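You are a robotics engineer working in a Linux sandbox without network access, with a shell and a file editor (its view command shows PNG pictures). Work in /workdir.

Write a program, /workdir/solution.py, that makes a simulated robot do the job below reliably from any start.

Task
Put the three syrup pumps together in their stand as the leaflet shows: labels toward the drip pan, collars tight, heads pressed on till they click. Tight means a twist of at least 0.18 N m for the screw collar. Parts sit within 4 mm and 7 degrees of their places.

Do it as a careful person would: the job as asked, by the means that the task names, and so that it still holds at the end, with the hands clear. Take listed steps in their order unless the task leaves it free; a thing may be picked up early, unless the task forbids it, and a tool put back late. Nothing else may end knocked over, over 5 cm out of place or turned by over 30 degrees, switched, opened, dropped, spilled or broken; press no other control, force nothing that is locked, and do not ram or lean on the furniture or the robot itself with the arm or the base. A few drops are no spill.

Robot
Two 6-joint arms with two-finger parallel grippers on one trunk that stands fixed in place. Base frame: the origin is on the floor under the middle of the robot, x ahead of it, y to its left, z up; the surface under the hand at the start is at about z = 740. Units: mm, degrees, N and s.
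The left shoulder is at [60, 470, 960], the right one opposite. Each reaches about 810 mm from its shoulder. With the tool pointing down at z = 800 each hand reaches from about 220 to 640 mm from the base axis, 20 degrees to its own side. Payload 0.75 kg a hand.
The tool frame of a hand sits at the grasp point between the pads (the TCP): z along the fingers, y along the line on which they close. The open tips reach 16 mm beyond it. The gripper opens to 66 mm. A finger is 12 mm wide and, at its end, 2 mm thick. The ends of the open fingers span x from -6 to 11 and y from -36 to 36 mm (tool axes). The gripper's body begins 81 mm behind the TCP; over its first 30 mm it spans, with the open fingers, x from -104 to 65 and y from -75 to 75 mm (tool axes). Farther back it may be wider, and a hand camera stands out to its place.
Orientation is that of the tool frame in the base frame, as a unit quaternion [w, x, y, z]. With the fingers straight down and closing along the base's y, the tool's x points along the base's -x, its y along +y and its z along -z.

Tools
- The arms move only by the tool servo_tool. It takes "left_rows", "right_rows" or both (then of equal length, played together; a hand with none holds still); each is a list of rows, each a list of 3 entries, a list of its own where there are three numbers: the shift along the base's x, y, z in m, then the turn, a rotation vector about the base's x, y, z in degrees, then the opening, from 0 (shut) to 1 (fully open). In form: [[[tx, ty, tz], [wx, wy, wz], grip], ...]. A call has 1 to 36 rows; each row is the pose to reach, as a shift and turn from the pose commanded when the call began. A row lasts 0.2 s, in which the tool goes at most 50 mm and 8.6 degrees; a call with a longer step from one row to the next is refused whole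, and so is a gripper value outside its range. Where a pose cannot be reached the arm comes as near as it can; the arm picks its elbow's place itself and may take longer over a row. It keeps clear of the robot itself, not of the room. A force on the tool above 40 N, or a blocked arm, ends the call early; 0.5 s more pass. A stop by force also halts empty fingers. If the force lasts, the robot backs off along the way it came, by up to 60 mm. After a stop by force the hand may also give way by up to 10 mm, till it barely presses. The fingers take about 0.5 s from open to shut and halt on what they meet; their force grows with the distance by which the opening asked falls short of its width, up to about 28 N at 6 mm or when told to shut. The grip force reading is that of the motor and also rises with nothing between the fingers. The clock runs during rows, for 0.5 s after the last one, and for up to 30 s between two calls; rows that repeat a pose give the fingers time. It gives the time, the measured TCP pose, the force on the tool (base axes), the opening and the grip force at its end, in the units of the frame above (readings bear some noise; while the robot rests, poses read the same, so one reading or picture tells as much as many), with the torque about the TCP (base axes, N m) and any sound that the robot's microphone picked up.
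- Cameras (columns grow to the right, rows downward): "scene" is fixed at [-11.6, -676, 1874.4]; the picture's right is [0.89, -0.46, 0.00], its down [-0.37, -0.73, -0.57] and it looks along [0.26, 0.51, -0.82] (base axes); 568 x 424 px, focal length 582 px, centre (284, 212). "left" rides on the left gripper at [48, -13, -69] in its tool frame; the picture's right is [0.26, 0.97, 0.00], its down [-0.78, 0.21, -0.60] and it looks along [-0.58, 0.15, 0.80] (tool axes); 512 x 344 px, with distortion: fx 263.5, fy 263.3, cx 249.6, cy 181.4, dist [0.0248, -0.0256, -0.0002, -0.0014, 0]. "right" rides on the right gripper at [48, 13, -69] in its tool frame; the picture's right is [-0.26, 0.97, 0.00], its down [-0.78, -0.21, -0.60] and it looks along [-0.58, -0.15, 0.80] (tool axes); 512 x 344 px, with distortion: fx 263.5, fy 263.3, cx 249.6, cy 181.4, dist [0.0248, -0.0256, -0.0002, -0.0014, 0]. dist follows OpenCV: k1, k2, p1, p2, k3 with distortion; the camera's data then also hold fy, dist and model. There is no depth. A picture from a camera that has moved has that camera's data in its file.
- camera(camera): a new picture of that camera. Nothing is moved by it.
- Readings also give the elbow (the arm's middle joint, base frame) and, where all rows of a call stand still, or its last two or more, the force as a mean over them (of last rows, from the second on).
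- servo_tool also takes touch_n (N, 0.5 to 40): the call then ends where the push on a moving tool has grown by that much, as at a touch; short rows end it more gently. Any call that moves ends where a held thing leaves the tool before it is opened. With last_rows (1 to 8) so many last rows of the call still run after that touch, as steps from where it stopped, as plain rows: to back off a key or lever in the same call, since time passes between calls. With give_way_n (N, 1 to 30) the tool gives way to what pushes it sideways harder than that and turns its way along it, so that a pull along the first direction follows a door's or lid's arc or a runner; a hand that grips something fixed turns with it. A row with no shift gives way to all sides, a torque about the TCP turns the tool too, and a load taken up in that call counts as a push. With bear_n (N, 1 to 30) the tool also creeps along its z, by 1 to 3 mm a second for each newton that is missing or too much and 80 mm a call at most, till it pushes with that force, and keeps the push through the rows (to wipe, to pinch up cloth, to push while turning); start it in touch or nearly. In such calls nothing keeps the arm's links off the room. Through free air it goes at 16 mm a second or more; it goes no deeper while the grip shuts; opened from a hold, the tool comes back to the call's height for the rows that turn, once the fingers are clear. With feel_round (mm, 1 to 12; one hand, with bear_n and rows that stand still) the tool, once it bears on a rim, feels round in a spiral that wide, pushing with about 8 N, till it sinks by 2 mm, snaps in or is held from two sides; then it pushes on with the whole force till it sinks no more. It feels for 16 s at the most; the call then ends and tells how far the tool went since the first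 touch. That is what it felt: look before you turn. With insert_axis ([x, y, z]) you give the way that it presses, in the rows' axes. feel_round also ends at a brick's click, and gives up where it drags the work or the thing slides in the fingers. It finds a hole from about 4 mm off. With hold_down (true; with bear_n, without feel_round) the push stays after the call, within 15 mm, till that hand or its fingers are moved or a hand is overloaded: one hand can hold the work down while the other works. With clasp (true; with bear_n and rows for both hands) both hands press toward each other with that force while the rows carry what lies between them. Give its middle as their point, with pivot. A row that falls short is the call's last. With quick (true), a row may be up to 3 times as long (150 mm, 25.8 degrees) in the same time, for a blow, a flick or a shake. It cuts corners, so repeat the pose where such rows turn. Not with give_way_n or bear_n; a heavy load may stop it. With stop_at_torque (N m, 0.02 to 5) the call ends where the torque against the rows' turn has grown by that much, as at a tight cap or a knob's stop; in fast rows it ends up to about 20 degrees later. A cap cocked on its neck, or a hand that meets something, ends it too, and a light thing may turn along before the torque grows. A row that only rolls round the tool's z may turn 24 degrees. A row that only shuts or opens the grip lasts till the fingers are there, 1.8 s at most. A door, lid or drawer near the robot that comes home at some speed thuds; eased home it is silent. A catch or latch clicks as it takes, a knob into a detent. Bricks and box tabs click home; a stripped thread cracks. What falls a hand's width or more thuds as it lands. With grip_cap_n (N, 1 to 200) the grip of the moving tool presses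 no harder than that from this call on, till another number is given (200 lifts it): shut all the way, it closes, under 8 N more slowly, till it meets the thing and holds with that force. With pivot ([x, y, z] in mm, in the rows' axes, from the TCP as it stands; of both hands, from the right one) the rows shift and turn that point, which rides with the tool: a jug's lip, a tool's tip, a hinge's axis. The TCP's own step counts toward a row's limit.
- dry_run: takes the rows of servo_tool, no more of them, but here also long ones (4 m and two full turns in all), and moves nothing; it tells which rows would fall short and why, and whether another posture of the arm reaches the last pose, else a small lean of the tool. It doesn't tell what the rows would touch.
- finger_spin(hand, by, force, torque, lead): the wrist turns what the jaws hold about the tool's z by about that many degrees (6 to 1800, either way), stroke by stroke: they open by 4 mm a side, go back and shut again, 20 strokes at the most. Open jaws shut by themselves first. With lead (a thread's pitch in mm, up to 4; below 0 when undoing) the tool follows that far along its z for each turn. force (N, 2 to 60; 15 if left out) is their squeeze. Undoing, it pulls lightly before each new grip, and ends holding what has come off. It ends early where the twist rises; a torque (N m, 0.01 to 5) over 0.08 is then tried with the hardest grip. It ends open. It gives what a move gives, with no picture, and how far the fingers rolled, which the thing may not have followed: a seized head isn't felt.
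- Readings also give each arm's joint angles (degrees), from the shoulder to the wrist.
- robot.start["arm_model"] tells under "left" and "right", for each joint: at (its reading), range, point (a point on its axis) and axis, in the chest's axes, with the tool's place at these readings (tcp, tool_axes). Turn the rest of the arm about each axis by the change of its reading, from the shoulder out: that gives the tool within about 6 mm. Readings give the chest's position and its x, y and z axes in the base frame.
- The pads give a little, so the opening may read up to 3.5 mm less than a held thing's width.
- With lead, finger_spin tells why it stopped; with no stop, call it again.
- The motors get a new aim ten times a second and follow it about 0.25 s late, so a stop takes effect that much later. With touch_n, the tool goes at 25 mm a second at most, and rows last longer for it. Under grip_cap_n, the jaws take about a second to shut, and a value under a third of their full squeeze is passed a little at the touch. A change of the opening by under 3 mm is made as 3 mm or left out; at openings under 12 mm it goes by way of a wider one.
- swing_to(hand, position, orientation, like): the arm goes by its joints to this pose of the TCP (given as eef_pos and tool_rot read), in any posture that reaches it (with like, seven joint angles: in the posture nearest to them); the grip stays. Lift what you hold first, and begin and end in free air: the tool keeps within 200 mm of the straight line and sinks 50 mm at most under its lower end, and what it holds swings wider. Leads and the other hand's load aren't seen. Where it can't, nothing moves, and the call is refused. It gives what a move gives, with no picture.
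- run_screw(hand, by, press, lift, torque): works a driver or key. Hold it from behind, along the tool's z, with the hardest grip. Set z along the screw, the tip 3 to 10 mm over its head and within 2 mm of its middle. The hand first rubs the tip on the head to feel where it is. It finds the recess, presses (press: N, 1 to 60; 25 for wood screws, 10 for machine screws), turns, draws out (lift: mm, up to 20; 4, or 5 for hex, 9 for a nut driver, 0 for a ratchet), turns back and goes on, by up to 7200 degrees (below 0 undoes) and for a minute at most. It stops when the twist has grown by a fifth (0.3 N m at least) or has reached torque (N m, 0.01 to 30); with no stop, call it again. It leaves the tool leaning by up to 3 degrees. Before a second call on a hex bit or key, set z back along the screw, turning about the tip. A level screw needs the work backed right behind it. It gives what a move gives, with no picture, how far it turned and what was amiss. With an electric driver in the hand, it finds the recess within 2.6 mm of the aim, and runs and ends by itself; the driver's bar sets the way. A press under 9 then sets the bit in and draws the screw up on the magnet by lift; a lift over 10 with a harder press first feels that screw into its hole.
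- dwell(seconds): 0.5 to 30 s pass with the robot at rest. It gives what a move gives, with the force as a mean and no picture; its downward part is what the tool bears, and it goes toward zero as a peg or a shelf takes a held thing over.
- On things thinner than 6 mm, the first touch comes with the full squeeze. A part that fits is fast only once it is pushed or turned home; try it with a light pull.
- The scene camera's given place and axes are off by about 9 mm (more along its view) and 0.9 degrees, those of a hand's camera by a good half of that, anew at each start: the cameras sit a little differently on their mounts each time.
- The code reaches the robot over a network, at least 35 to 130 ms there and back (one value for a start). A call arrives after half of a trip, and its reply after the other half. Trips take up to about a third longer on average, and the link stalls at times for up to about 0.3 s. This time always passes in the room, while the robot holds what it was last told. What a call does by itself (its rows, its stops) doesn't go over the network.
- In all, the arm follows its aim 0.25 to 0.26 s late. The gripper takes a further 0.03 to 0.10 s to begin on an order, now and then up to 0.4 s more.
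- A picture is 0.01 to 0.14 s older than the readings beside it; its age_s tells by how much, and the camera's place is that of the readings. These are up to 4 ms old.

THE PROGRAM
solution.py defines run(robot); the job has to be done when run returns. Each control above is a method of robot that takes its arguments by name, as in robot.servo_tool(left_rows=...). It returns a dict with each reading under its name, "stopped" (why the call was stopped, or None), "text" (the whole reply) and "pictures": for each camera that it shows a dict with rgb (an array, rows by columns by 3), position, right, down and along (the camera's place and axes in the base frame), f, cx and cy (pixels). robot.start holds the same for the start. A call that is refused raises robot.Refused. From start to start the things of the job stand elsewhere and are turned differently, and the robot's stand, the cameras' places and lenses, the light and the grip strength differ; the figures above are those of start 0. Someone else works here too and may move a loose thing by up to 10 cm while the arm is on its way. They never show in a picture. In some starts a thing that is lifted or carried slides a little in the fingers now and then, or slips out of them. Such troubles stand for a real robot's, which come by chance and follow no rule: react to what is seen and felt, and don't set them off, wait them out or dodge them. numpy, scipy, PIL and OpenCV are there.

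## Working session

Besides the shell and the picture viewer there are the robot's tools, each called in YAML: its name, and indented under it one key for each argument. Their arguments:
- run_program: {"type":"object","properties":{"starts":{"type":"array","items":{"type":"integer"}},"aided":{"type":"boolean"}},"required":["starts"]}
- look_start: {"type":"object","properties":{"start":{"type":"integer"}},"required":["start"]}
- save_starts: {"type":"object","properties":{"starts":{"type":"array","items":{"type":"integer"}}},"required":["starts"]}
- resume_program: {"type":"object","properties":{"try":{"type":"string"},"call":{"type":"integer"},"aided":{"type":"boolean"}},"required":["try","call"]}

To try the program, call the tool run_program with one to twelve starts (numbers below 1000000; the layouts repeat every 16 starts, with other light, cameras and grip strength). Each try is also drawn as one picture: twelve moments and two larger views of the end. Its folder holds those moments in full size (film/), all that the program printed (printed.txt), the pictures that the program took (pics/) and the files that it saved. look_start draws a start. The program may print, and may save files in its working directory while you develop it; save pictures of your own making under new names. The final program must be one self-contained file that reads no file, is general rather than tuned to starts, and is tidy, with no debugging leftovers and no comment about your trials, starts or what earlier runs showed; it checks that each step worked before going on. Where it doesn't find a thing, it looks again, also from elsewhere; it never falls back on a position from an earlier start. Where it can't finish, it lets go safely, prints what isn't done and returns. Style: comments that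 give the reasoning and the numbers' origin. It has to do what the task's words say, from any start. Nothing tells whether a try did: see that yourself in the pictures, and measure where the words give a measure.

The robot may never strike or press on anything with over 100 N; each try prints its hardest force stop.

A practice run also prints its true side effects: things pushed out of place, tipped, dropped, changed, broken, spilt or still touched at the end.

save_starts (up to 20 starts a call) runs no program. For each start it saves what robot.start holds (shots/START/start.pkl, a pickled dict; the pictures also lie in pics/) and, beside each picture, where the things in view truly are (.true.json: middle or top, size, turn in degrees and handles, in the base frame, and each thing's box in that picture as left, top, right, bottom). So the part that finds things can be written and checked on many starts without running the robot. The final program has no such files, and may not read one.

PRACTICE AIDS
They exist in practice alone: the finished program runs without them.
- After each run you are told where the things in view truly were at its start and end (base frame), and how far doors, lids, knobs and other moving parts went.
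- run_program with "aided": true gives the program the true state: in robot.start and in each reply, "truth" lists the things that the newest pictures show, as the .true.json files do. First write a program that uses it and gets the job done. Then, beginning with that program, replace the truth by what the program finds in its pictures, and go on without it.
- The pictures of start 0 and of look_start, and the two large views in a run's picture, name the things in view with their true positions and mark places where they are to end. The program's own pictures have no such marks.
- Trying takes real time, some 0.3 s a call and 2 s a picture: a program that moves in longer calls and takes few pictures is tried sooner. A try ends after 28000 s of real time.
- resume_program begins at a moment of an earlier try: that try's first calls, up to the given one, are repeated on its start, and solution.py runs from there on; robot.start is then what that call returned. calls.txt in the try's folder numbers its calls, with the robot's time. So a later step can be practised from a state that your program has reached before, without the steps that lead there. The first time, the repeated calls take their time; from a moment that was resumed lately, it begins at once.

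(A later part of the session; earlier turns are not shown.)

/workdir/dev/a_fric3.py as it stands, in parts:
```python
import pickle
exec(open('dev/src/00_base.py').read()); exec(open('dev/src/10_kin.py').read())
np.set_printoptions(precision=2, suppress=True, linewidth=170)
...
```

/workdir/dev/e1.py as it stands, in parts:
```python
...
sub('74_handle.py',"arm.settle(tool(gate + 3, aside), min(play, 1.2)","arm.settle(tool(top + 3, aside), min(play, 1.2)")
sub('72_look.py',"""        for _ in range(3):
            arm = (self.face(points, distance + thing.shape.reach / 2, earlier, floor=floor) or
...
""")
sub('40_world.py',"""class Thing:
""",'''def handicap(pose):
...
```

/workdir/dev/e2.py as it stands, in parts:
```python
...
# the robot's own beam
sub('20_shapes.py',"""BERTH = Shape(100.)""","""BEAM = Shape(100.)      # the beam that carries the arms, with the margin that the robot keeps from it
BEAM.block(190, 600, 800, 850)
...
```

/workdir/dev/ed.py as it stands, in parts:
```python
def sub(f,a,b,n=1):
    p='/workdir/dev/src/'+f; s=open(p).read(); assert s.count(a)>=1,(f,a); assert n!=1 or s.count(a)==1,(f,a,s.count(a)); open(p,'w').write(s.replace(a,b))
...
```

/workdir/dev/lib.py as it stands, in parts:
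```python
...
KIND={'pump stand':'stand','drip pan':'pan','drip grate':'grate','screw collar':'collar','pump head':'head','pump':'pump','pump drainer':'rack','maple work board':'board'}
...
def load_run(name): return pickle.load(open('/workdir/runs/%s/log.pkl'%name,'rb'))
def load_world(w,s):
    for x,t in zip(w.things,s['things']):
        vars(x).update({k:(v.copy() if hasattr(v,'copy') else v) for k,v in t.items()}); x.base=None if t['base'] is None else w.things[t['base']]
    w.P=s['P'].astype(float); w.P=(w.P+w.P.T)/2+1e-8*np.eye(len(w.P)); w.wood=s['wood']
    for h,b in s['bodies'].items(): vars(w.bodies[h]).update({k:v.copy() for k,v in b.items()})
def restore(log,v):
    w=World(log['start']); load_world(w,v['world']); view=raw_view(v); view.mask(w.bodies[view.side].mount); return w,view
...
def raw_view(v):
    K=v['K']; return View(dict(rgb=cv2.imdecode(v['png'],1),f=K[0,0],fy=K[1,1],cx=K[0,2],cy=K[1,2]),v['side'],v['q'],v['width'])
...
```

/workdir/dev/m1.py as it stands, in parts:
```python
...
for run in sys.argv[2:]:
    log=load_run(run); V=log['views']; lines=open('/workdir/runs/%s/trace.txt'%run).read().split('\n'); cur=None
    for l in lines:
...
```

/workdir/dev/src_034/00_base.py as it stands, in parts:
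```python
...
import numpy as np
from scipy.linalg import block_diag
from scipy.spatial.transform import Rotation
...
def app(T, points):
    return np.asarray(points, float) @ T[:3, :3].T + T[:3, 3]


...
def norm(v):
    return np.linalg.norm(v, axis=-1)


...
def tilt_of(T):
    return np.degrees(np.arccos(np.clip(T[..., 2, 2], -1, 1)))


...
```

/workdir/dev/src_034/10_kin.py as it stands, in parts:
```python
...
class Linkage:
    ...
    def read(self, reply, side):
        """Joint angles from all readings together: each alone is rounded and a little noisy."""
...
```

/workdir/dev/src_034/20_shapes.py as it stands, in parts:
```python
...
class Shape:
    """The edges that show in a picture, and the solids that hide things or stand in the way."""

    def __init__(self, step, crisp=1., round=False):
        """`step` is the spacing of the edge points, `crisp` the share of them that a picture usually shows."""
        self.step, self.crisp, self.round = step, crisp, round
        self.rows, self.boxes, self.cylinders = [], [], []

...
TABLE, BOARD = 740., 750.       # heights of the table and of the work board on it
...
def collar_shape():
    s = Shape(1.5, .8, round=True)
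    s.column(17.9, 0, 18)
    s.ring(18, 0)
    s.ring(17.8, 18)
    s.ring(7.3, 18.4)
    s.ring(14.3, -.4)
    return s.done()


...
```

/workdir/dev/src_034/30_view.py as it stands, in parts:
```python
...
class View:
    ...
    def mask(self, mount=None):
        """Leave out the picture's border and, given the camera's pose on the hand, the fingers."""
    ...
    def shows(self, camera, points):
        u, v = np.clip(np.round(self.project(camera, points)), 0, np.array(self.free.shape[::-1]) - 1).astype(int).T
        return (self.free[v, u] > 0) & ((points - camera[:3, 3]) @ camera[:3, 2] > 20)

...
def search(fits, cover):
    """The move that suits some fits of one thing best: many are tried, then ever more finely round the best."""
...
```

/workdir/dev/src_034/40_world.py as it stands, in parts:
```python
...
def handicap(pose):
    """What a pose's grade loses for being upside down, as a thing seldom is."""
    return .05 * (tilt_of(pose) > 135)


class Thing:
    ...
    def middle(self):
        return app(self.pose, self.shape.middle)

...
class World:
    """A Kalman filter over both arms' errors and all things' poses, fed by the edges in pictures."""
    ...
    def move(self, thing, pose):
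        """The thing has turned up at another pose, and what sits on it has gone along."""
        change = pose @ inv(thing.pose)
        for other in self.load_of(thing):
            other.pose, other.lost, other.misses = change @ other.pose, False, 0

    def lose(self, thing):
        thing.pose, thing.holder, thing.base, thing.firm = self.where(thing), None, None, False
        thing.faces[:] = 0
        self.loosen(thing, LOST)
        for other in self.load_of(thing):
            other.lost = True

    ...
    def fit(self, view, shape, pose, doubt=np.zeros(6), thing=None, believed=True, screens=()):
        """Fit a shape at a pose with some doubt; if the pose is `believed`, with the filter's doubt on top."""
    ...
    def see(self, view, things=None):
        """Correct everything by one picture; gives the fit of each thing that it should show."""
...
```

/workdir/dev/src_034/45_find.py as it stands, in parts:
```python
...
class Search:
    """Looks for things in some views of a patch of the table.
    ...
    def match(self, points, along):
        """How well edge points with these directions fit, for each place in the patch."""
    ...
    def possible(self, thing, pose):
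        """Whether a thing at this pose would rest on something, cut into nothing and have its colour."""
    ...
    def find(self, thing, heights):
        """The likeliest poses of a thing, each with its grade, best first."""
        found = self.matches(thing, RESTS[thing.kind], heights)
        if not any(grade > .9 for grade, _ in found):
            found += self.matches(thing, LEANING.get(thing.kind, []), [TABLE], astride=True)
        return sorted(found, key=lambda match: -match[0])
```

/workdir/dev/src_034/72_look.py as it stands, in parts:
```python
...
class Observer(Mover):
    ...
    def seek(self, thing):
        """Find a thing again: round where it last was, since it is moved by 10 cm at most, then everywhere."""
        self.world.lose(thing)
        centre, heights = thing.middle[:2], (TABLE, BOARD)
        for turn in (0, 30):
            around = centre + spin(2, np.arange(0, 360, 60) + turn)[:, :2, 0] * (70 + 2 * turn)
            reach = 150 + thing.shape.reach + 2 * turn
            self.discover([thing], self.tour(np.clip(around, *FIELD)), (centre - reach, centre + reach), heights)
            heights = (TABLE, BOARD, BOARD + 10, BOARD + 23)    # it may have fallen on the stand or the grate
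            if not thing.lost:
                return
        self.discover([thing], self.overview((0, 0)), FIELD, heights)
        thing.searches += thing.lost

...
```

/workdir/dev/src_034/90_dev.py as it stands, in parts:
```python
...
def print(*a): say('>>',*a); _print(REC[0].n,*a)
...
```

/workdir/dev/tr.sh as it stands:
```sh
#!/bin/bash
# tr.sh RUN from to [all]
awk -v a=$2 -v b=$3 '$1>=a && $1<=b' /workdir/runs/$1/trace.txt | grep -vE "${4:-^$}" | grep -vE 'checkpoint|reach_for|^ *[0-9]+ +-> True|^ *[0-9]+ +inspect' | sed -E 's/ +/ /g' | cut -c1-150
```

```bash
cd /workdir/dev; ./tr.sh 034_start52 400 440 'see' | cut -c1-200 | head -20; echo ...; ./tr.sh 034_start52 585 1060 'see' | grep -v "recognise\|-> False\|withdraw\|stand0" | cut -c1-200 | head -100; python - <<'EOF'
exec(open('/workdir/dev/lib.py').read())
log=load_run('034_start52'); seen=set()
for i,v in enumerate(log['views']):
    for t in v['truth']:
        k=(tuple(t.get('centre',())),t.get('tilt'))
        if 'collar' in t['name'] and k not in seen and t['centre'][2]<790: seen.add(k); print(i,v['n'],{k:t[k] for k in t if k in('centre','tilt','yaw','foot_top_z')})
import glob
for f in sorted(glob.glob('/workdir/runs/03[0-4]_*/log.pkl')):
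    log=pickle.load(open(f,'rb')); S=set()
    for l in [log['start'].get('truth',[])]+[v['truth'] for v in log['views'][:20]]:
        for t in l:
            if t.get('tilt',0)>8 and t['name'] in KIND: S.add((t['name'][-6:],t['tilt']))
    if S: print(f[14:25],S,end='; ')
EOF
```

```text
 406 measure pump8 [0.97 0. ] True [ 0.4 -1.2 -0.5 -0.1 0.1 -2. ] firm
 406 tie pump8 [1.26 0.48 0.07 0. ] 
 406 STEP molasses collar t=850
 406 fit collar molasses7 [12] 2
 406 plan collar15 -> [6.12 right 484 1]
 406 take right collar15 484
 417 insert right molasses7 <0 0 83 y29 t0>
 417 HOOK drop collar15
 420 >> trying again: hook: the held thing left the tool
 420 withdraw
 427 measure stand0 [0.9 0.9 1. ] True [-0.3 0.6 -0.3 0. -0.1 -0.1] firm
 431 measure collar9 [0.88 0.89 0. ] True [-0. 0.2 -0.1 -0.1 -0. 2. ] firm
...
 585 >> twist 0.07 [0. 0. 0.25 0.31]
 591 measure collar12 [1.01 0. ] True [-0.2 0.3 -1.4 -0.3 0.2 -3.1] firm
 591 tie collar12 [0.5 0.41 0.42 0. ] 
 591 STEP mustard collar t=1233
 591 fit collar mustard6 [12] 2
 591 plan collar15 -> [inf left 0 0]
 604 measure collar15 [0.95 0. ] True [12.3 3.9 -7. 2.5 6.5 -1.3] 
 604 plan collar9 -> [2.96 right 290 5]
 604 take right collar9 290
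 614 insert right mustard6 <0 0 83 y150 t0>
 623 height collar9 -> 4.87
 623 height collar9 -> 4.87
 628 height collar9 -> 9.60
 628 height collar9 -> 9.60
 636 height collar9 -> -0.59
 636 let_go right mustard6 <0 0 83 y150 t0>
 643 measure collar9 [1.05 0. ] True [-0. -0. -1.1 0.7 -0.3 -1.3] firm
 643 tie collar9 [0.05 1.09 0.71 0. ] 
 643 tighten collar9 mustard6
 713 >> twist 0.06 [0. 0.05 0.19 0.22 0.2 0.28 0.24]
 719 measure collar9 [0.98 0. ] True [-0.3 0.8 -1.4 -0.2 -0.3 1.8] firm
 719 tie collar9 [0.89 0.38 0.29 0. ] 
 719 STEP honey collar t=1514
 719 fit collar honey5 [12] 2
 719 plan collar15 -> [inf left 0 0]
 727 plan collar15 -> [inf left 0 0]
 727 unblock collar15 [12] 59
 727 >> trying again: the collar is out of reach
 736 plan collar15 -> [inf left 0 0]
 747 discover [collar15] [<<run_path>.View object at 0x7efbf070fbb0> <<run_path>.View object at 0x7efbed86f610> <<run_path>.View object at 0x7efbed86f
 747 find collar 0.91<664 -194 781 y89 t80> 0.84<696 -83 748 y83 t69> 0.79<696 -66 784 y84 t68> 0.77<641 -189 771 y88 t86> 0.76<641 -213 767 y89 t86>
 751 measure collar15 [0.47 0.55 0. ] False [0. 0. 0. 0. 0. 0.] 
 753 measure collar15 [0.45 0.32 0. ] False [0. 0. 0. 0. 0. 0.] 
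 753 find collar 0.89<677 -79 739 y-179 t27> 0.84<673 -113 776 y94 t155> 0.84<669 -3 752 y40 t32> 0.78<679 -79 740 y168 t39> 0.76<673 -74 762 y-11 t15
 760 plan collar15 -> [inf left 0 0]
 767 plan collar15 -> [inf left 0 0]
 767 unblock collar15 [12] 59
 767 >> trying again: the collar is out of reach
 774 plan collar15 -> [inf left 0 0]
 789 discover [collar15] [5] [[ 515.27 -259. ] [869.01 94.74]] [740.00 750.00]
 789 find collar 0.82<644 -222 772 y94 t87> 0.69<696 -84 786 y83 t70> 0.66<698 -55 787 y76 t73> 0.65<702 -83 764 y90 t69> 0.63<702 -83 762 y75 t70>
 793 measure collar15 [0.66 0.76 0. ] False [0. 0. 0. 0. 0. 0.] 
 795 measure collar15 [0.67 0.79 0. ] True [12.9 6.7 16.1 -3.7 8.2 -0.3] 
 802 measure collar15 [0.5 0.42 0. ] False [0. 0. 0. 0. 0. 0.] 
 804 measure collar15 [0.47 0.58 0. ] False [0. 0. 0. 0. 0. 0.] 
 804 find collar 0.84<653 -213 793 y83 t90> 0.83<653 -184 794 y88 t88> 0.81<652 -234 792 y100 t93> 0.80<653 -249 791 y92 t91> 0.65<647 -181 757 y97 t9
 804 >> the collar has been moved
 818 discover [collar15] [6] [[ 489.63 -392.78] [843.37 -39.05]] [740.00 750.00]
 818 find collar 0.94<493 -39 786 y89 t120> 0.94<480 -64 774 y15 t123> 0.85<811 -348 766 y74 t130> 0.81<803 -352 773 y168 t130> 0.71<795 -351 756 y30 
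 822 measure collar15 [0.64 0.82 0. ] True [ 22.1 7.3 -3.5 -4.1 -12.5 -3.2] 
 822 plan collar15 -> [inf left 0 0]
 829 measure collar15 [0.88 0.89 0. ] True [-3.6 -2.6 0.1 -3.4 -5.7 -4.1] 
 829 plan collar15 -> [inf left 0 0]
 829 unblock collar15 [12] 59
 829 >> trying again: the collar is out of reach
 836 measure collar15 [0.79 0.74 0. ] False [0. 0. 0. 0. 0. 0.] 
 838 measure collar15 [0.83 0.76 0. ] True [-1.4 0.3 0.7 0.5 -0.2 1.5] 
 838 plan collar15 -> [inf left 0 0]
 852 discover [collar15] [6] [[ 647.24 -520.89] [1000.98 -167.15]] [740.00 750.00]
 852 find collar 0.74<729 -435 771 y70 t75> 0.71<652 -310 758 y95 t93> 0.70<653 -309 758 y93 t93> 0.70<653 -190 753 y74 t96> 0.67<657 -183 762 y103 t9
 856 measure collar15 [0.53 0.54 0. ] False [0. 0. 0. 0. 0. 0.] 
 858 measure collar15 [0.57 0.57 0. ] False [0. 0. 0. 0. 0. 0.] 
 858 find collar 0.83<800 -350 762 y115 t145> 0.67<793 -349 746 y-2 t36> 0.65<788 -398 762 y122 t68> 0.64<766 -512 764 y147 t90> 0.57<722 -420 768 y26
 862 measure collar15 [0.26 0.29 0. ] False [0. 0. 0. 0. 0. 0.] 
 864 measure collar15 [0.25 0.41 0. ] False [0. 0. 0. 0. 0. 0.] 
 864 find collar 0.77<672 -218 765 y112 t88> 0.71<654 -226 779 y81 t88> 0.69<654 -227 779 y82 t88> 0.65<739 -408 766 y25 t137> 0.62<727 -405 754 y88 t
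 869 measure collar15 [0.36 0.56 0. ] False [0. 0. 0. 0. 0. 0.] 
 871 measure collar15 [0.26 0.3 0. ] False [0. 0. 0. 0. 0. 0.] 
 871 find collar 0.89<668 -214 756 y90 t72> 0.60<756 -385 751 y170 t12> 0.59<617 -349 762 y-148 t72> 0.59<732 -409 752 y59 t23> 0.58<686 -261 752 y161
 888 discover [collar15] [6] [[ 587.24 -580.89] [1060.98 -107.15]] [740.00 750.00 760.00 773.00]
 888 find collar 0.87<627 -150 779 y90 t95> 0.71<823 -548 770 y-119 t133> 0.64<747 -435 762 y117 t65> 0.63<716 -433 758 y50 t82> 0.61<659 -457 751 y40
 892 measure collar15 [0.75 0.74 0. ] True [ 1. -10.1 -0.3 6.1 -12.9 -6.4] 
 899 measure collar15 [0.8 0.82 0. ] True [ 3.2 2. -1.3 -6.7 -10.1 -12.6] 
 899 plan collar15 -> [inf left 0 0]
 906 measure collar15 [0.73 0.74 0. ] False [0. 0. 0. 0. 0. 0.] 
 908 measure collar15 [0.64 0.63 0. ] False [0. 0. 0. 0. 0. 0.] 
 908 find collar 0.84<798 -353 763 y153 t145> 0.69<836 -496 753 y102 t27> 0.65<846 -512 748 y129 t27> 0.62<828 -510 763 y-30 t154> 0.60<815 -520 762 y
 908 >> the collar has been moved
 923 discover [collar15] [6] [[ 581.3 -620.13] [ 935.03 -266.4 ]] [740.00 750.00]
 923 find collar 0.72<812 -351 764 y60 t127> 0.65<781 -547 755 y18 t76> 0.65<659 -548 752 y104 t87> 0.63<712 -432 769 y60 t79> 0.62<720 -504 769 y-12 
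 927 measure collar15 [0.66 0.67 0. ] False [0. 0. 0. 0. 0. 0.] 
 929 measure collar15 [0.72 0.71 0. ] False [0. 0. 0. 0. 0. 0.] 
 929 find collar 0.61<758 -385 758 y49 t69> 0.61<771 -389 747 y158 t28> 0.60<796 -343 745 y115 t37> 0.59<757 -425 740 y160 t22> 0.58<728 -442 753 y138
 933 measure collar15 [0.56 0.6 0. ] False [0. 0. 0. 0. 0. 0.] 
 935 measure collar15 [0.61 0.58 0. ] False [0. 0. 0. 0. 0. 0.] 
 935 find collar 0.72<755 -520 767 y41 t91> 0.70<692 -559 758 y11 t99> 0.65<732 -553 742 y97 t37> 0.62<691 -561 766 y2 t101> 0.61<689 -576 759 y-179 t
 939 measure collar15 [0.43 0.44 0. ] False [0. 0. 0. 0. 0. 0.] 
 941 measure collar15 [0.43 0.41 0. ] False [0. 0. 0. 0. 0. 0.] 
 941 find collar 0.82<753 -383 777 y-42 t149> 0.78<653 -233 784 y89 t91> 0.77<753 -381 758 y0 t28> 0.74<653 -252 785 y88 t92> 0.71<764 -395 743 y96 t2
 957 discover [collar15] [6] [[ 521.3 -680.13] [ 995.03 -206.4 ]] [740.00 750.00 760.00 773.00]
 957 find collar 0.83<777 -548 765 y24 t71> 0.70<681 -486 765 y0 t95> 0.69<715 -433 756 y43 t88> 0.68<655 -308 757 y96 t90> 0.67<714 -433 770 y48 t87>
 961 measure collar15 [0.68 0.66 0. ] False [0. 0. 0. 0. 0. 0.] 
 963 measure collar15 [0.52 0.63 0. ] False [0. 0. 0. 0. 0. 0.] 
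 963 find collar 0.77<802 -586 764 y-177 t142> 0.72<834 -511 757 y167 t149> 0.71<794 -586 749 y106 t37> 0.67<786 -579 754 y117 t37> 0.66<786 -583 755 
 968 measure collar15 [0.35 0.44 0. ] False [0. 0. 0. 0. 0. 0.] 
 970 measure collar15 [0.38 0.37 0. ] False [0. 0. 0. 0. 0. 0.] 
 970 find collar 0.60<758 -393 750 y112 t11> 0.56<682 -329 771 y175 t78> 0.54<744 -376 775 y32 t65> 0.46<746 -345 768 y0 t108> 0.46<729 -402 783 y-43 
 974 measure collar15 [0.49 0.53 0. ] False [0. 0. 0. 0. 0. 0.] 
 977 measure collar15 [0.56 0.58 0. ] False [0. 0. 0. 0. 0. 0.] 
 977 find collar 0.74<800 -352 766 y161 t141> 0.68<776 -518 750 y140 t88> 0.61<692 -519 747 y155 t34> 0.58<707 -469 764 y64 t92> 0.57<631 -486 760 y27
0 3 {'centre': [494.0, -130.0, 759.0], 'yaw': -47.0, 'tilt': 0, 'foot_top_z': [750.0, 768.0]}
0 3 {'centre': [524.0, -256.0, 759.0], 'yaw': -178.0, 'tilt': 0, 'foot_top_z': [750.0, 768.0]}
0 3 {'centre': [494.0, -313.0, 759.0], 'yaw': 33.0, 'tilt': 0, 'foot_top_z': [750.0, 768.0]}
28 89 {'centre': [525.0, -256.0, 759.0], 'yaw': -178.0, 'tilt': 0, 'foot_top_z': [750.0, 768.0]}
110 425 {'centre': [463.0, -32.0, 785.0], 'yaw': -19.0, 'tilt': 7, 'foot_top_z': [773.0, 797.0]}
125 464 {'centre': [523.0, -257.0, 788.0], 'yaw': -178.0, 'tilt': 1, 'foot_top_z': [779.0, 798.0]}
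142 614 {'centre': [494.0, -312.0, 788.0], 'yaw': 33.0, 'tilt': 0, 'foot_top_z': [778.0, 797.0]}
030_start32 {('p head', 20)}; 030_start35 {('p head', 26)}; 030_start46 {('p head', 90)}; 032_start48 {('p head', 20)}; 032_start51 {('p head', 26)}; 032_start62 {('p head', 90)}; 033_start64 {('p head', 20)}; 033_start67 {('p head', 26)}; 033_start78 {('p head', 90)}; 034_start64 {('p head', 20)}; 
```

```bash
cd /workdir/dev; cat src/30_view.py; ./tr.sh 034_start52 431 470 'see' | cut -c1-200 | head -20;  ./tr.sh 034_start52 977 1131 'see' | grep -v "recognise\|-> False\|withdraw\|stand0" | cut -c1-200 | tail -22
```

```text
# --------------------------------------------------------------------------------------
# Fitting a shape to one picture
# --------------------------------------------------------------------------------------
FAINT = .03     # a step of 3 % in brightness per pixel counts as half an edge; grain stays below


def edge_field(logged, faint=FAINT):
    """Edge strength (0 to 1) times cosine and sine of twice the edge's angle, for each pixel."""
    gx, gy = (cv2.Sobel(logged, cv2.CV_32F, *order, scale=1 / 8) for order in ((1, 0), (0, 1)))
    ones = np.ones((1, 3), np.float32)
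    xx, yy, xy = (cv2.transform(product, ones) for product in (gx * gx, gy * gy, gx * gy))
    total = xx + yy + faint ** 2
    return cv2.merge([(xx - yy) / total, 2 * xy / total])


def doubled(normal):
    return np.c_[normal[:, 0] ** 2 - normal[:, 1] ** 2, 2 * normal[:, 0] * normal[:, 1]].astype(np.float32)


def pick(image, x, y):
    return cv2.remap(image, x.astype(np.float32), y.astype(np.float32), cv2.INTER_LINEAR,
                     borderMode=cv2.BORDER_REPLICATE)


def camera_pose(picture):
    axes = np.array([picture['right'], picture['down'], picture['along']]).T
    return frame(picture['position'], Rotation.from_matrix(axes).as_matrix())


class View:
    """One picture from a hand, with the joint angles and the opening at which it was taken."""

    def __init__(self, picture, side, q, width):
        self.side, self.q, self.width = side, q, width
        self.K = np.array([[picture['f'], 0, picture['cx']], [0, picture.get('fy', picture['f']), picture['cy']],
                           [0, 0, 1]])
        self.rgb = cv2.undistort(picture['rgb'], self.K, np.array(picture.get('dist', np.zeros(5)), float))
        # In logarithms an edge counts by its contrast, whatever the light; 40 keeps dark grain small.
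        self.logged = np.log(cv2.GaussianBlur(self.rgb.astype(np.float32), (0, 0), .6) + 40)
        self.field = None
        self.mask()

    def mask(self, mount=None):
        """Leave out the picture's border and, given the camera's pose on the hand, the fingers."""
        self.free = np.zeros(self.rgb.shape[:2], np.uint8)
        self.free[5:-5, 5:-5] = 1
        for finger in [] if mount is None else finger_sections(self.width):
            for pair in zip(finger, finger[1:]):
                hull = cv2.convexHull(np.round(self.project(mount, np.vstack(pair))).astype(np.int32))
                cv2.fillConvexPoly(self.free, hull, 0)
                cv2.polylines(self.free, [hull], True, 0, 8)

    def project(self, camera, points):
        p = (points - camera[:3, 3]) @ camera[:3, :3]
        return p[:, :2] / np.maximum(p[:, 2:], 5) * np.diag(self.K)[:2] + self.K[:2, 2]

    def shows(self, camera, points):
        u, v = np.clip(np.round(self.project(camera, points)), 0, np.array(self.free.shape[::-1]) - 1).astype(int).T
        return (self.free[v, u] > 0) & ((points - camera[:3, 3]) @ camera[:3, 2] > 20)

    def unhidden(self, camera, points, others):
        seen = self.shows(camera, points)
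        for shape, pose in others:
            back = inv(pose)
            if seen.any():
                seen[seen] = ~shape.hides(app(back, camera[:3, 3]), app(back, points[seen]), grown=.7)
        return seen

    def colours(self, camera, points):
        u = self.project(camera, points)
        return pick(self.rgb, u[:, :1], u[:, 1:])[:, 0].astype(float)

    def steps(self, u, normal, span):
        """Offset along the normal, and strength, of the likeliest edge near each point."""
        reach = int(2 * span + 2)
        k = np.arange(-reach - 1, reach + 1.1, .5)
        lines = u[:, None] + normal[:, None] * k[:, None]
        aside = (normal[:, ::-1] * [1.5, -1.5])[:, None]
        profile = sum(pick(self.logged, *np.moveaxis(lines + g * aside, -1, 0)) for g in (-1, 0, 1)) / 3
        slope = norm(profile[:, 3:] - profile[:, :-3]) / 1.5
        before, at, after = slope[:, :-2], slope[:, 1:-1], slope[:, 2:]
        offset = k[2:-3] + .25 + .25 * np.clip((after - before) / np.maximum(2 * at - after - before, 1e-6), -1, 1)
        strength = ((at >= before) & (at > after)) * at ** 2 / (at ** 2 + FAINT ** 2)
        best = np.arange(len(u)), (strength / (1 + (offset / span) ** 2)).argmax(1)
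        return offset[best], strength[best]


class Fit:
    """Where a shape lies in a view, given a guess of its pose and that guess's covariance.

    `move` nudges the guess onto the picture; `weight` and `pull` are the picture's own part
    of the normal equations; `share` of the `count` visible edge points lie on an edge; `seen`
    is 1 where all of the shape, or plenty of a large one, is in sight.
    """

    def __init__(self, view, camera, shape, pose, cover, others=()):
        self.view, self.camera, self.shape, self.pose, self.others = view, camera, shape, pose, others
        self.cover, self.move, self.share, self.count, self.seen, self.doubt = cover, np.zeros(6), 0., 0, 0., 0.
        if not self.choose():
            return
        self.doubt = doubt = self.pixels(cover)
        if doubt > 2.5:
            self.move = search([self], cover)
        stiff = np.linalg.inv(cover)
        for span, anew in ((3., doubt > 2.5), (2., False), (1.4, doubt > 1), (1., False), (.8, False)):
            if anew and not self.choose():
                return
            self.align(stiff, span)

    @property
    def grade(self):
        """About 1 where the thing is, about a half where it is not."""
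        return self.share / self.shape.crisp

    @property
    def good(self):
        """The wider the search was, the more edges match by chance."""
        return self.grade > .66 + .2 * np.clip((self.doubt - 3) / 12, 0, 1)

    def choose(self):
        """Take up to 300 of the edge points that can be seen at the present pose."""
        pose = nudge(self.pose, self.move)
        points, along, group = self.shape.outline(app(inv(pose), self.camera[:3, 3]))
        seen = np.flatnonzero(self.view.unhidden(self.camera, app(pose, points), self.others))
        self.seen = min(len(seen) / np.clip(len(points), 1, 350), 1)
        seen = seen[::len(seen) // 300 + 1]
        self.points, self.along, self.group, self.count = points[seen], along[seen], group[seen], len(seen)
        if self.count < 15:
            self.count = 0
            return False
        self.place()
        return True

    def place(self):
        """Where the points fall in the picture, and how they move there with the pose."""
        pose = nudge(self.pose, self.move)
        world = app(pose, self.points)
        self.u = self.view.project(self.camera, world)
        tangent = unit(self.view.project(self.camera, app(pose, self.points + .2 * self.along)) - self.u)
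        self.normal = tangent[:, ::-1] * [1, -1]
        R = self.camera[:3, :3]
        p = (world - self.camera[:3, 3]) @ R
        self.scale = self.view.K[0, 0] / p[:, 2]
        slide = (R.T[:2] - (p[:, :2] / p[:, 2:])[..., None] * R[:, 2]) * self.scale[:, None, None]
        swing = np.radians(np.cross((world - pose[:3, 3])[:, None], slide))
        swing -= self.shape.round * (swing @ pose[:3, 2:3]) * pose[:3, 2]       # a round thing's spin does not show
        self.motion = np.concatenate([slide, swing], axis=2)

    def pixels(self, cover):
        """How far the points may be off in the picture, for this covariance of the pose."""
        return np.sqrt(np.einsum('nai,ij,naj->', self.motion, cover, self.motion) / self.count)

    def scores(self, moves, blur):
        """For each move, how well the points would lie on a blurred edge picture."""
        view, few = self.view, slice(None, None, self.count // 120 + 1)
        if view.field is None:
            view.field = edge_field(view.logged) * view.free[..., None]
        u = self.u[few] + ((moves - self.move) @ self.motion[few].reshape(-1, 6).T).reshape(len(moves), -1, 2)
        found = pick(cv2.GaussianBlur(view.field, (0, 0), blur), u[..., 0], u[..., 1])
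        return (found * doubled(self.normal[few])).sum(2).mean(1)

    def align(self, stiff, span):
        offset, strength = self.view.steps(self.u, self.normal, span)
        J = np.einsum('na,nai->ni', self.normal, self.motion)
        offset = offset + J @ self.move
        for _ in range(3):
            miss = offset - J @ self.move
            trust = strength / (1 + (miss / (.7 * span)) ** 2)
            # All points of one edge share its errors: 0.3 px in the picture, 0.12 mm in the model.
            company = np.bincount(self.group, trust)[self.group]
            w = trust / (.5 ** 2 + company * (.3 ** 2 + (.12 * self.scale) ** 2))
            self.weight, self.pull = J.T @ (J * w[:, None]), J.T @ (w * offset)
            self.move = np.linalg.solve(self.weight + stiff, self.pull)
        self.hit = strength * (np.abs(offset - J @ self.move) < .8 + .25 * self.scale)
        self.share = self.hit.mean()
        self.place()


def search(fits, cover):
    """The move that suits some fits of one thing best: many are tried, then ever more finely round the best."""
    rng, root = np.random.default_rng(0), np.linalg.cholesky(cover).T
    doubts, shares = np.array([(fit.pixels(cover), fit.seen) for fit in fits]).T
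    best, spread = np.zeros((1, 6)), 1.3
    while True:
        count = 3000 if doubts.max() * spread > 8 or len(fits) > 1 else 600
        tries = np.vstack([best, best[rng.integers(len(best), size=count)] + spread * rng.standard_normal((count, 6))])
        scores = [fit.scores(tries @ root, np.clip(doubt * spread / 7, 1., 4.)) for fit, doubt in zip(fits, doubts)]
        best = tries[np.argsort(.002 * (tries ** 2).sum(1) - shares @ scores / shares.sum())[:12 * len(fits)]]
        if doubts.max() * spread < 3 / len(fits):
            return best[0] @ root
        spread /= 2.5 ** (1 / len(fits))


def joint_grade(fits):
    """A little of nothing is counted in, so that a glimpse alone never convinces."""
    return sum(fit.grade * fit.seen for fit in fits) / (sum(fit.seen for fit in fits) + .1)
 431 measure collar9 [0.88 0.89 0. ] True [-0. 0.2 -0.1 -0.1 -0. 2. ] firm
 448 discover [collar15] [6] [[ 284.53 -214.92] [638.27 138.81]] [740.00 750.00]
 448 find collar 0.70<603 -124 772 y166 t98> 0.63<581 -155 763 y85 t72> 0.58<571 -202 765 y90 t72> 0.51<561 -183 763 y94 t75> 0.49<373 -120 769 y100 t
 452 measure collar15 [0.28 0.53 0. ] False [0. 0. 0. 0. 0. 0.] 
 454 measure collar15 [0.5 0.44 0. ] False [0. 0. 0. 0. 0. 0.] 
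 454 recognise collar15 [<<run_path>.View object at 0x7efbedc33250> <<run_path>.View object at 0x7efbedc328f0> <<run_path>.View object at 0x7efbedc323
 454 find collar 1.00<652 -55 761 y99 t32> 0.92<663 -115 731 y146 t38> 0.76<667 -229 751 y80 t147> 0.65<633 -57 756 y118 t32> 0.64<672 -108 735 y110 t
 454 plan collar12 -> [6.24 right 436 2]
 454 take right collar12 436
 464 insert right molasses7 <0 0 83 y59 t0>
 470 height collar12 -> 10.18
 470 height collar12 -> 10.18
 977 measure collar15 [0.56 0.58 0. ] False [0. 0. 0. 0. 0. 0.] 
 977 find collar 0.74<800 -352 766 y161 t141> 0.68<776 -518 750 y140 t88> 0.61<692 -519 747 y155 t34> 0.58<707 -469 764 y64 t92> 0.57<631 -486 760 y27
1029 discover [collar15] [20] [[200 -500] [740 680]] [740.00 750.00 760.00 773.00]
1029 find collar 0.96<462 -29 775 y41 t6> 0.95<350 263 769 y79 t109> 0.87<460 80 789 y-177 t85> 0.85<344 277 766 y101 t109> 0.82<464 118 784 y-14 t87>
1029 plan collar15 -> [3.54 right 25 10]
1029 take right collar15 25
1043 insert right honey5 <0 0 83 y-59 t0>
1051 height collar15 -> 4.71
1051 height collar15 -> 4.71
1058 height collar15 -> -0.04
1058 let_go right honey5 <0 0 83 y-59 t0>
1065 measure collar15 [0.97 0. ] True [ 0.2 -1.4 -0.3 0.1 -0.1 0.5] firm
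1065 tie collar15 [1.42 0.26 0.18 0. ] 
1065 tighten collar15 honey5
1130 >> twist 0.05 [0. 0.14 0.23 0.2 0.28 0.33]
1131 >> time cap
```

```bash
cd /workdir/dev; cat u2.py | head -20; grep -n "see" ../runs/034_start52/trace.txt | awk '$2>=448 && $2<=456 || $2>=596 && $2<=605' | cut -c1-120;
```

```text
exec(open('/workdir/dev/lib.py').read())
log=load_run(sys.argv[1]); V=log['views']
if len(sys.argv)==2: print([(i,v['n']) for i,v in enumerate(V)]); sys.exit()
ims=[]
for i in map(int,sys.argv[2].split(',')):
    w,view=restore(log,V[i]); f=w.see(view)
    print(i,V[i]['n'],[(t.name,round(float(x.share),2),x.count) for t,x in f.items()])
    ims.append(draw(w,view,f.values(),float(sys.argv[3]) if len(sys.argv)>3 else 1.5))
sheet(ims)
321: 450       see 120 r rack2:1.00 coll12:0.93
322: 452       see 121 r rack2:1.11 coll9:1.11 coll12:1.09
324: 454       see 122 r rack2:1.20
333: 456      see 123 r rack2:1.15 head10:1.03 coll9:0.96 coll12:0.97
376: 596     see 136 l coll15:0.62?
377: 599     see 137 l 
381: 601     see 138 l 
382: 604     see 139 r rack2:1.07
```

```bash
cd /workdir/dev; python u2.py 034_start52 121,122,138,139 1.3 | cut -c1-200
```

```text
121 452 [('rack', 0.83, 168), ('head', 0.97, 42), ('collar', 0.89, 75), ('collar', 0.86, 155), ('collar', 0.2, 183), ('board', 0.89, 30)]
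122 454 [('rack', 0.9, 283), ('collar', 0.35, 95), ('board', 0.94, 28)]
138 601 [('rack', 0.82, 149), ('collar', 0.82, 155), ('board', 0.98, 20)]
139 604 [('rack', 0.81, 201), ('collar', 0.87, 163), ('board', 0.94, 27)]
```

View /workdir/dev/v.png

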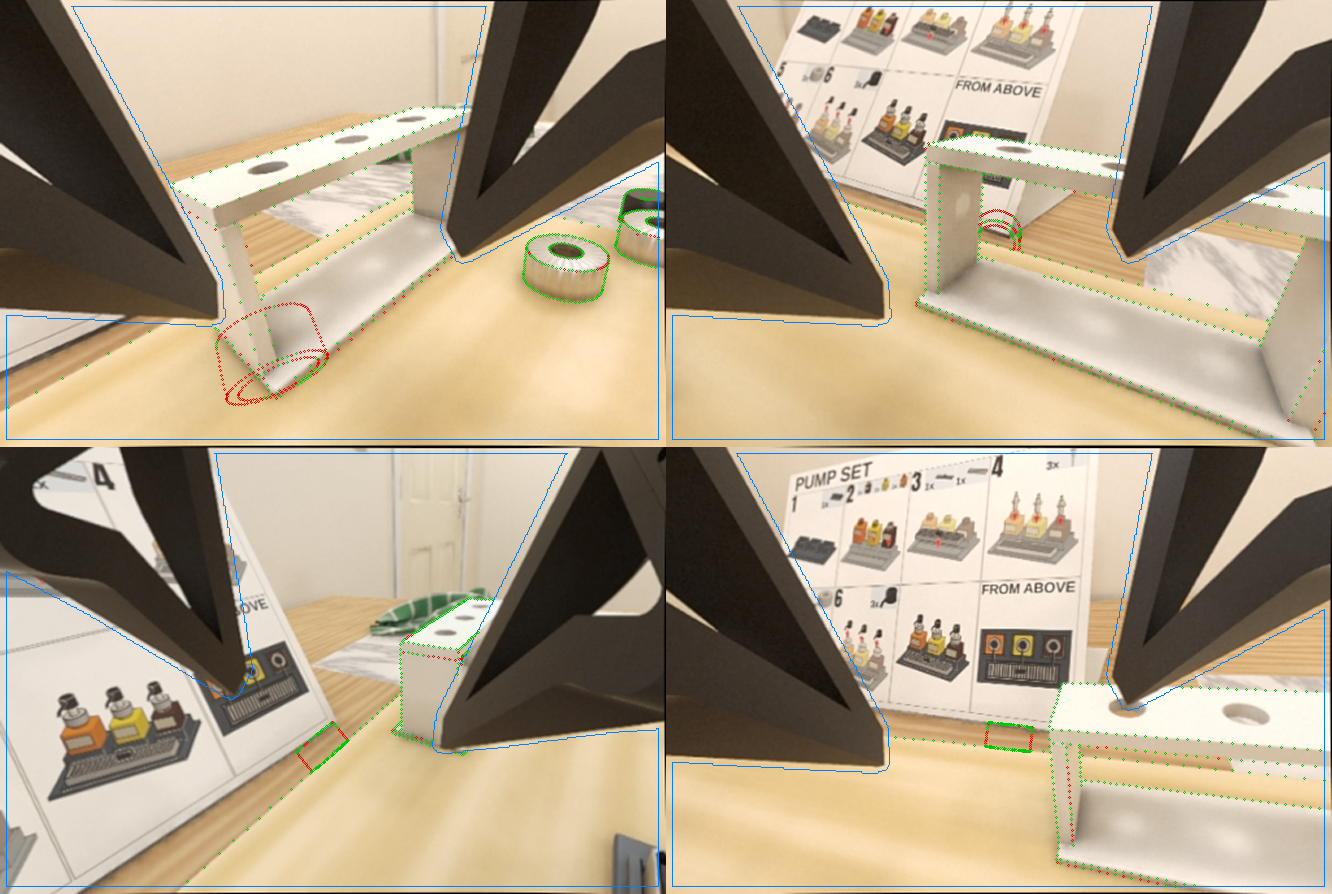

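```bash
cd /workdir/dev; cat > g1.py <<'EOF'
exec(open('/workdir/dev/lib.py').read())
from scipy.linalg import eigh
def least(f):
    n=f.normal; return eigh(n.T@(n*f.hit[:,None]),n.T@n+1e-6*np.eye(2),eigvals_only=True)[0]
out=[]
for run in sys.argv[2:]:
    log=load_run(run); V=log['views']
    for i in range(22,len(V),2):
        if not V[i]['world']['wood']: continue
        w,view=restore(log,V[i]); F=w.see(view)
        for t,f in F.items():
            if t.kind=='board' or t.holder or f.seen<.4 or not f.count: continue
            ok=any(norm(np.subtract(x.get('centre',(0,0,0)),t.middle))<10 for x in V[i]['truth'] if KIND.get(x['name'],'bottle')==t.kind)
            out.append((run,i,t.kind,bool(t.base),ok,f.grade,least(f)/t.shape.crisp,f.scale.mean()))
pickle.dump(out,open(sys.argv[1],'wb'))
EOF
timeout 550 python g1.py /tmp/g1.pkl 034_start52 034_start55 034_start58 & timeout 550 python g1.py /tmp/g2.pkl 034_start61 034_start56 034_start79; wait; python - <<'EOF'
import pickle,numpy as np
np.set_printoptions(precision=2,suppress=True,linewidth=170)
O=pickle.load(open('/tmp/g1.pkl','rb'))+pickle.load(open('/tmp/g2.pkl','rb'))
for k in sorted({o[2] for o in O}):
  for based in (0,1):
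    for ok in (1,0):
        a=np.array([o[5:] for o in O if o[2]==k and o[3]==based and o[4]==ok and o[5]>.7])
        if len(a): print(k,'based'*based,'TRUE' if ok else 'false',len(a),'grade',np.percentile(a[:,0],[5,50]),'gap',np.percentile(a[:,0]-a[:,1],[10,50,90,97,100]))
EOF
```

```text
bottle  TRUE 66 grade [0.88 1.01] gap [0.01 0.04 0.07 0.1  0.23]
bottle based TRUE 243 grade [0.8  0.98] gap [0.02 0.05 0.23 0.45 0.75]
collar  TRUE 161 grade [0.85 1.  ] gap [0.02 0.06 0.14 0.18 0.23]
collar  false 14 grade [0.76 0.84] gap [0.21 0.39 0.69 0.77 0.8 ]
collar based TRUE 222 grade [0.91 1.06] gap [0.02 0.06 0.11 0.14 0.29]
grate  TRUE 38 grade [0.85 1.05] gap [0.01 0.09 0.26 0.44 0.65]
grate based TRUE 91 grade [0.86 1.  ] gap [0.01 0.07 0.27 0.35 0.39]
head  TRUE 215 grade [0.81 0.98] gap [0.   0.03 0.13 0.22 0.6 ]
head  false 9 grade [0.9  0.93] gap [0.02 0.05 0.09 0.12 0.14]
head based TRUE 59 grade [0.8  0.94] gap [0.01 0.03 0.09 0.16 0.19]
pan  TRUE 40 grade [0.73 0.87] gap [0.02 0.08 0.37 0.53 0.59]
pan based TRUE 88 grade [0.79 1.1 ] gap [0.   0.04 0.32 0.48 0.62]
pump based TRUE 160 grade [0.86 1.07] gap [0.03 0.09 0.24 0.3  0.41]
pump based false 2 grade [1.08 1.15] gap [0.03 0.05 0.06 0.06 0.06]
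rack  TRUE 50 grade [1.   1.11] gap [0.01 0.05 0.19 0.25 0.31]
rack  false 93 grade [0.83 0.98] gap [0.04 0.1  0.22 0.31 0.36]
stand  TRUE 176 grade [0.81 0.94] gap [0.01 0.03 0.09 0.14 0.49]
```

```bash
cd /workdir/dev; python - <<'EOF'
from ed import *
sub('20_shapes.py','''    def __init__(self, step, crisp=1., round=False):
        """`step` is the spacing of the edge points, `crisp` the share of them that a picture usually shows."""
        self.step, self.crisp, self.round = step, crisp, round
''','''    def __init__(self, step, crisp=1., round=False, uneven=1.):
        """`step` is the spacing of the edge points, and `crisp` the share of them that a picture usually shows.

        That share may be lower by `uneven` among the edges of any one direction.
        """
        self.step, self.crisp, self.round, self.uneven = step, crisp, round, uneven
''')
sub('20_shapes.py',"""    s = Shape(1.5, .8, round=True)
""","""    s = Shape(1.5, .8, round=True, uneven=.12)      # edge-on, its rings alone would fit any two parallel lines
""")
sub('30_view.py','''    @property
    def good(self):
''','''    @property
    def proof(self):
        """The grade, held down by the direction in which the edges fit worst."""
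        spread = self.normal.T @ self.normal + 1e-6 * np.eye(2)
        worst = eigvalsh(self.normal.T @ (self.normal * self.hit[:, None]), spread)[0]
        return min(self.share, worst + self.shape.uneven) / self.shape.crisp

    @property
    def good(self):
''')
sub('30_view.py',"sum(fit.grade * fit.seen for fit in fits)","sum(fit.proof * fit.seen for fit in fits)")
sub('00_base.py',"import block_diag","import block_diag, eigvalsh")
sub('40_world.py','''    """What a pose's grade loses for being upside down, as a thing seldom is."""
    return .05 * (tilt_of(pose) > 135)''','''    """What a pose's grade loses for lying or being upside down, as a thing seldom is."""
    return np.interp(tilt_of(pose), [30, 90, 135], [0, .03, .06])''')
sub('72_look.py',"""        centre, heights = thing.middle[:2], (TABLE, BOARD)
""","""        centre, heights = thing.middle[:2], (TABLE, BOARD, BOARD + 10, BOARD + 23)      # or on the stand or the grate
""")
sub('72_look.py',"""            heights = (TABLE, BOARD, BOARD + 10, BOARD + 23)    # it may have fallen on the stand or the grate
""","")
EOF
cat > g2.py <<'EOF'
exec(open('/workdir/dev/lib.py').read())
import re
ALLH=(TABLE, BOARD, BOARD + 10, BOARD + 23)
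def fmt(T,t): return '<%d %d %d t%d>'%(*app(T,t.shape.middle),tilt_of(T))
for run in sys.argv[2:]:
    log=load_run(run); V=log['views']; done=0
    for line in open('/workdir/runs/%s/trace.txt'%run):
        m=re.match(r'\s*(\d+)\s+discover \[(.*?)\] \[(.*?)\] \[\[(.*?)\] \[(.*?)\]\]',line)
        if not m: continue
        n=int(m[1]); last=max(i for i,v in enumerate(V) if v['n']<=n); cnt=int(m[3]) if m[3].isdigit() else m[3].count('View')
        lo,hi=(np.array(m[k].split(),float) for k in(4,5)); survey=m[2].isdigit()
        if survey:
            done+=1
            if done!=2 or 's' not in sys.argv[1]: continue
            w=World(log['start']); load_world(w,V[last+1]['world']); things=[t for t in w.things if t.kind in('collar','head')]; idx=range(20); H=(TABLE,BOARD)
            for t in things: w.lose(t)
        else:
            if 'k' not in sys.argv[1]: continue
            w=World(log['start']); load_world(w,V[last]['world']); things=[w.things[int(re.search(r'\d+',m[2])[0])]]; idx=range(last-cnt+1,last+1); H=ALLH
        views=[raw_view(V[i]) for i in idx]
        for v in views: v.mask(w.bodies[v.side].mount)
        S=Search(w,views,lo,hi); t0=time.process_time()
        for t in things:
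            F=[(g,p) for g,p in S.find(t,H) if S.possible(t,p)]
            tr=[x['centre'] for i in idx for x in V[i]['truth'] if KIND.get(x['name'],'bottle' if 'bottle' in x['name'] else '')==t.kind]
            print(run[4:],n,t.name,*['%.2f%s%s'%(g,fmt(p,t),'T' if tr and norm(np.array(tr)-app(p,t.shape.middle)).min()<14 else '') for g,p in F[:4]],'cpu %d'%(time.process_time()-t0),flush=True)
            if F and survey: w.move(t,F[0][1])
EOF
timeout 570 python g2.py k 034_start52 > /tmp/a.txt 2>&1 & (timeout 570 python g2.py sk 034_start61 034_start64 034_start53 034_start45 > /tmp/b.txt 2>&1); wait; cat /tmp/a.txt /tmp/b.txt
```

```text
start52 192 molasses 1.05<381 324 794 t0>T 1.05<381 324 794 t0>T 0.50<220 255 761 t90> 0.49<215 249 761 t91> cpu 13
start52 448 collar 1.00<462 -29 783 t6>T 0.77<460 94 793 t79> 0.69<448 -27 791 t100> 0.66<461 92 787 t177> cpu 14
start52 747 collar 0.49<623 -154 768 t2> 0.45<624 -205 769 t174> 0.44<623 -152 768 t169> 0.43<712 -84 759 t26> cpu 8
start52 789 collar 0.48<711 -83 765 t69> 0.45<711 -88 759 t23> 0.44<711 -86 757 t19> 0.44<808 -238 749 t39> cpu 14
start52 818 collar 0.70<802 -351 762 t49> 0.66<804 -348 760 t130> 0.66<796 -351 767 t130> 0.53<536 -346 755 t19> cpu 11
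start52 852 collar 0.66<662 -309 758 t93> 0.65<661 -310 758 t94> 0.58<736 -414 759 t74> 0.55<740 -457 750 t168> cpu 20
start52 888 collar 0.58<723 -440 759 t82> 0.53<608 -507 746 t6> 0.51<639 -497 744 t14> 0.49<737 -419 759 t17> cpu 17
start52 923 collar 0.65<720 -515 765 t76> 0.61<806 -351 758 t127> 0.58<668 -548 752 t87> 0.57<689 -313 757 t37> cpu 19
start52 957 collar 0.72<781 -556 768 t71> 0.62<722 -438 758 t89> 0.58<722 -438 770 t87> 0.57<838 -550 751 t24> cpu 15
start52 1029 collar 0.94<462 -28 784 t6>T 0.84<460 89 790 t86> 0.68<460 91 784 t5> 0.64<451 -22 788 t88> cpu 23
start61 64 collar 1.07<477 -24 751 t0>T 1.06<475 -169 753 t1>T 0.98<482 -110 754 t0>T 0.97<632 -402 768 t85> cpu 14
start61 64 head 0.93<528 -262 748 t1>T 0.93<529 -262 748 t1>T 0.91<588 70 757 t1>T 0.91<365 -21 757 t1>T cpu 40
start61 64 collar 1.06<475 -169 753 t1>T 0.98<482 -110 754 t0>T 0.97<632 -402 768 t85> 0.64<481 -110 760 t178>T cpu 51
start61 64 head 0.91<588 70 757 t1>T 0.91<365 -21 757 t1>T 0.71<588 69 757 t176>T 0.71<364 -20 763 t162>T cpu 72
start61 64 collar 0.98<482 -110 754 t0>T 0.97<632 -402 768 t85> 0.91<635 -401 765 t86> 0.64<481 -110 760 t178>T cpu 81
start61 64 head 0.91<365 -21 757 t1>T 0.71<364 -20 763 t162>T 0.51<360 -21 758 t83>T 0.49<368 -21 766 t90>T cpu 101
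start61 458 collar 0.63<695 -456 753 t15> 0.57<729 -449 748 t90> 0.56<639 -479 759 t87> 0.53<640 -477 756 t90> cpu 15
start61 722 collar 0.67<750 -361 761 t79> 0.59<768 -462 747 t13> 0.57<640 -484 764 t99> 0.56<641 -480 757 t97> cpu 21
start61 756 collar 0.63<792 -427 757 t70> 0.55<644 -476 750 t81> 0.51<739 -481 756 t21> 0.50<789 -426 745 t11> cpu 16
start61 819 collar 1.01<481 -111 753 t6>T 0.72<689 -459 757 t21> 0.59<321 -137 747 t91> 0.58<320 -305 759 t98> cpu 18
start64 52 collar 1.11<513 -303 754 t1>T 1.08<450 -133 756 t1>T 1.02<395 -224 757 t1>T 0.68<395 -222 759 t172>T cpu 13
start64 52 head 0.96<524 -49 759 t1>T 0.94<301 -357 747 t19>T 0.90<361 -28 760 t1>T 0.81<361 -28 758 t178>T cpu 38
start64 52 collar 1.08<450 -133 756 t1>T 1.02<395 -224 757 t1>T 0.68<395 -222 759 t172>T 0.64<705 -343 756 t132> cpu 47
start64 52 head 0.94<301 -357 747 t19>T 0.90<361 -28 760 t1>T 0.81<361 -28 758 t178>T 0.72<302 -357 748 t169>T cpu 69
start64 52 collar 1.02<395 -224 757 t1>T 0.68<395 -222 759 t172>T 0.64<705 -343 756 t132> 0.62<271 -229 753 t87> cpu 78
start64 52 head 0.90<361 -28 760 t1>T 0.81<361 -28 758 t178>T 0.57<391 404 759 t92> 0.54<409 283 767 t79> cpu 106
start64 98 honey 0.54<287 317 787 t11> cpu 3
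start64 111 honey 0.62<290 318 795 t9> 0.49<294 316 802 t80> cpu 6
start64 370 collar 1.12<390 -60 751 t1>T 1.09<390 -60 751 t2>T 1.08<390 -60 750 t2>T 0.60<271 -223 761 t86> cpu 14
start53 61 collar 1.09<506 -259 754 t1> 1.09<531 -353 753 t3> 1.02<484 -160 757 t2>T 0.65<503 -262 765 t70>T cpu 11
start53 61 head 0.98<413 -233 759 t2>T 0.97<400 -141 759 t1>T 0.88<339 -341 757 t0>T 0.88<340 -340 757 t0>T cpu 29
start53 61 collar 1.09<531 -353 753 t3> 1.02<484 -160 757 t2>T 0.62<484 -160 759 t176>T 0.58<656 -361 759 t89> cpu 39
start53 61 head 0.97<400 -141 759 t1>T 0.88<339 -341 757 t0>T 0.88<340 -340 757 t0>T 0.64<340 -341 760 t160>T cpu 55
start53 61 collar 1.02<484 -160 757 t2>T 0.62<484 -160 759 t176>T 0.58<656 -361 759 t89> 0.51<703 -412 754 t10> cpu 64
start53 61 head 0.90<339 -340 758 t0>T 0.90<339 -340 758 t1>T 0.90<340 -340 758 t0>T 0.88<339 -341 757 t0>T cpu 87
start53 252 grate 1.05<536 228 762 t0>T 0.88<538 222 757 t3>T 0.84<546 178 762 t0> 0.81<529 262 760 t0> cpu 7
start53 697 head 0.91<411 -173 758 t0>T 0.65<397 11 787 t89> 0.62<410 -172 763 t169>T 0.59<401 -34 785 t95> cpu 20
start45 55 collar 1.11<475 -24 753 t2>T 1.11<479 -112 753 t3>T 0.92<474 -170 749 t1>T 0.72<319 -136 752 t91> cpu 14
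start45 55 head 0.95<526 -264 748 t4>T 0.95<527 -264 747 t4>T 0.93<363 -20 758 t1>T 0.91<587 67 759 t0>T cpu 35
start45 55 collar 1.11<479 -112 753 t3>T 0.92<474 -170 749 t1>T 0.72<319 -136 752 t91> 0.68<319 -137 749 t91> cpu 48
start45 55 head 0.93<363 -20 758 t1>T 0.91<587 67 759 t0>T 0.70<362 -19 759 t170>T 0.68<589 68 761 t168>T cpu 68
start45 55 collar 0.92<474 -170 749 t1>T 0.72<319 -138 748 t91> 0.72<319 -136 752 t91> 0.68<319 -137 749 t91> cpu 79
start45 55 head 0.91<587 67 759 t0>T 0.68<589 68 761 t168>T 0.62<582 66 766 t87>T 0.59<604 -451 751 t54> cpu 97
start45 262 pump 1.17<522 -46 758 t81>T 1.17<522 -47 758 t81>T 0.79<531 -84 759 t83> 0.63<534 -74 775 t59> cpu 6
start45 767 head 0.95<352 37 760 t0>T 0.75<352 38 761 t171>T 0.60<425 194 782 t49> 0.58<348 37 761 t92>T cpu 21
```

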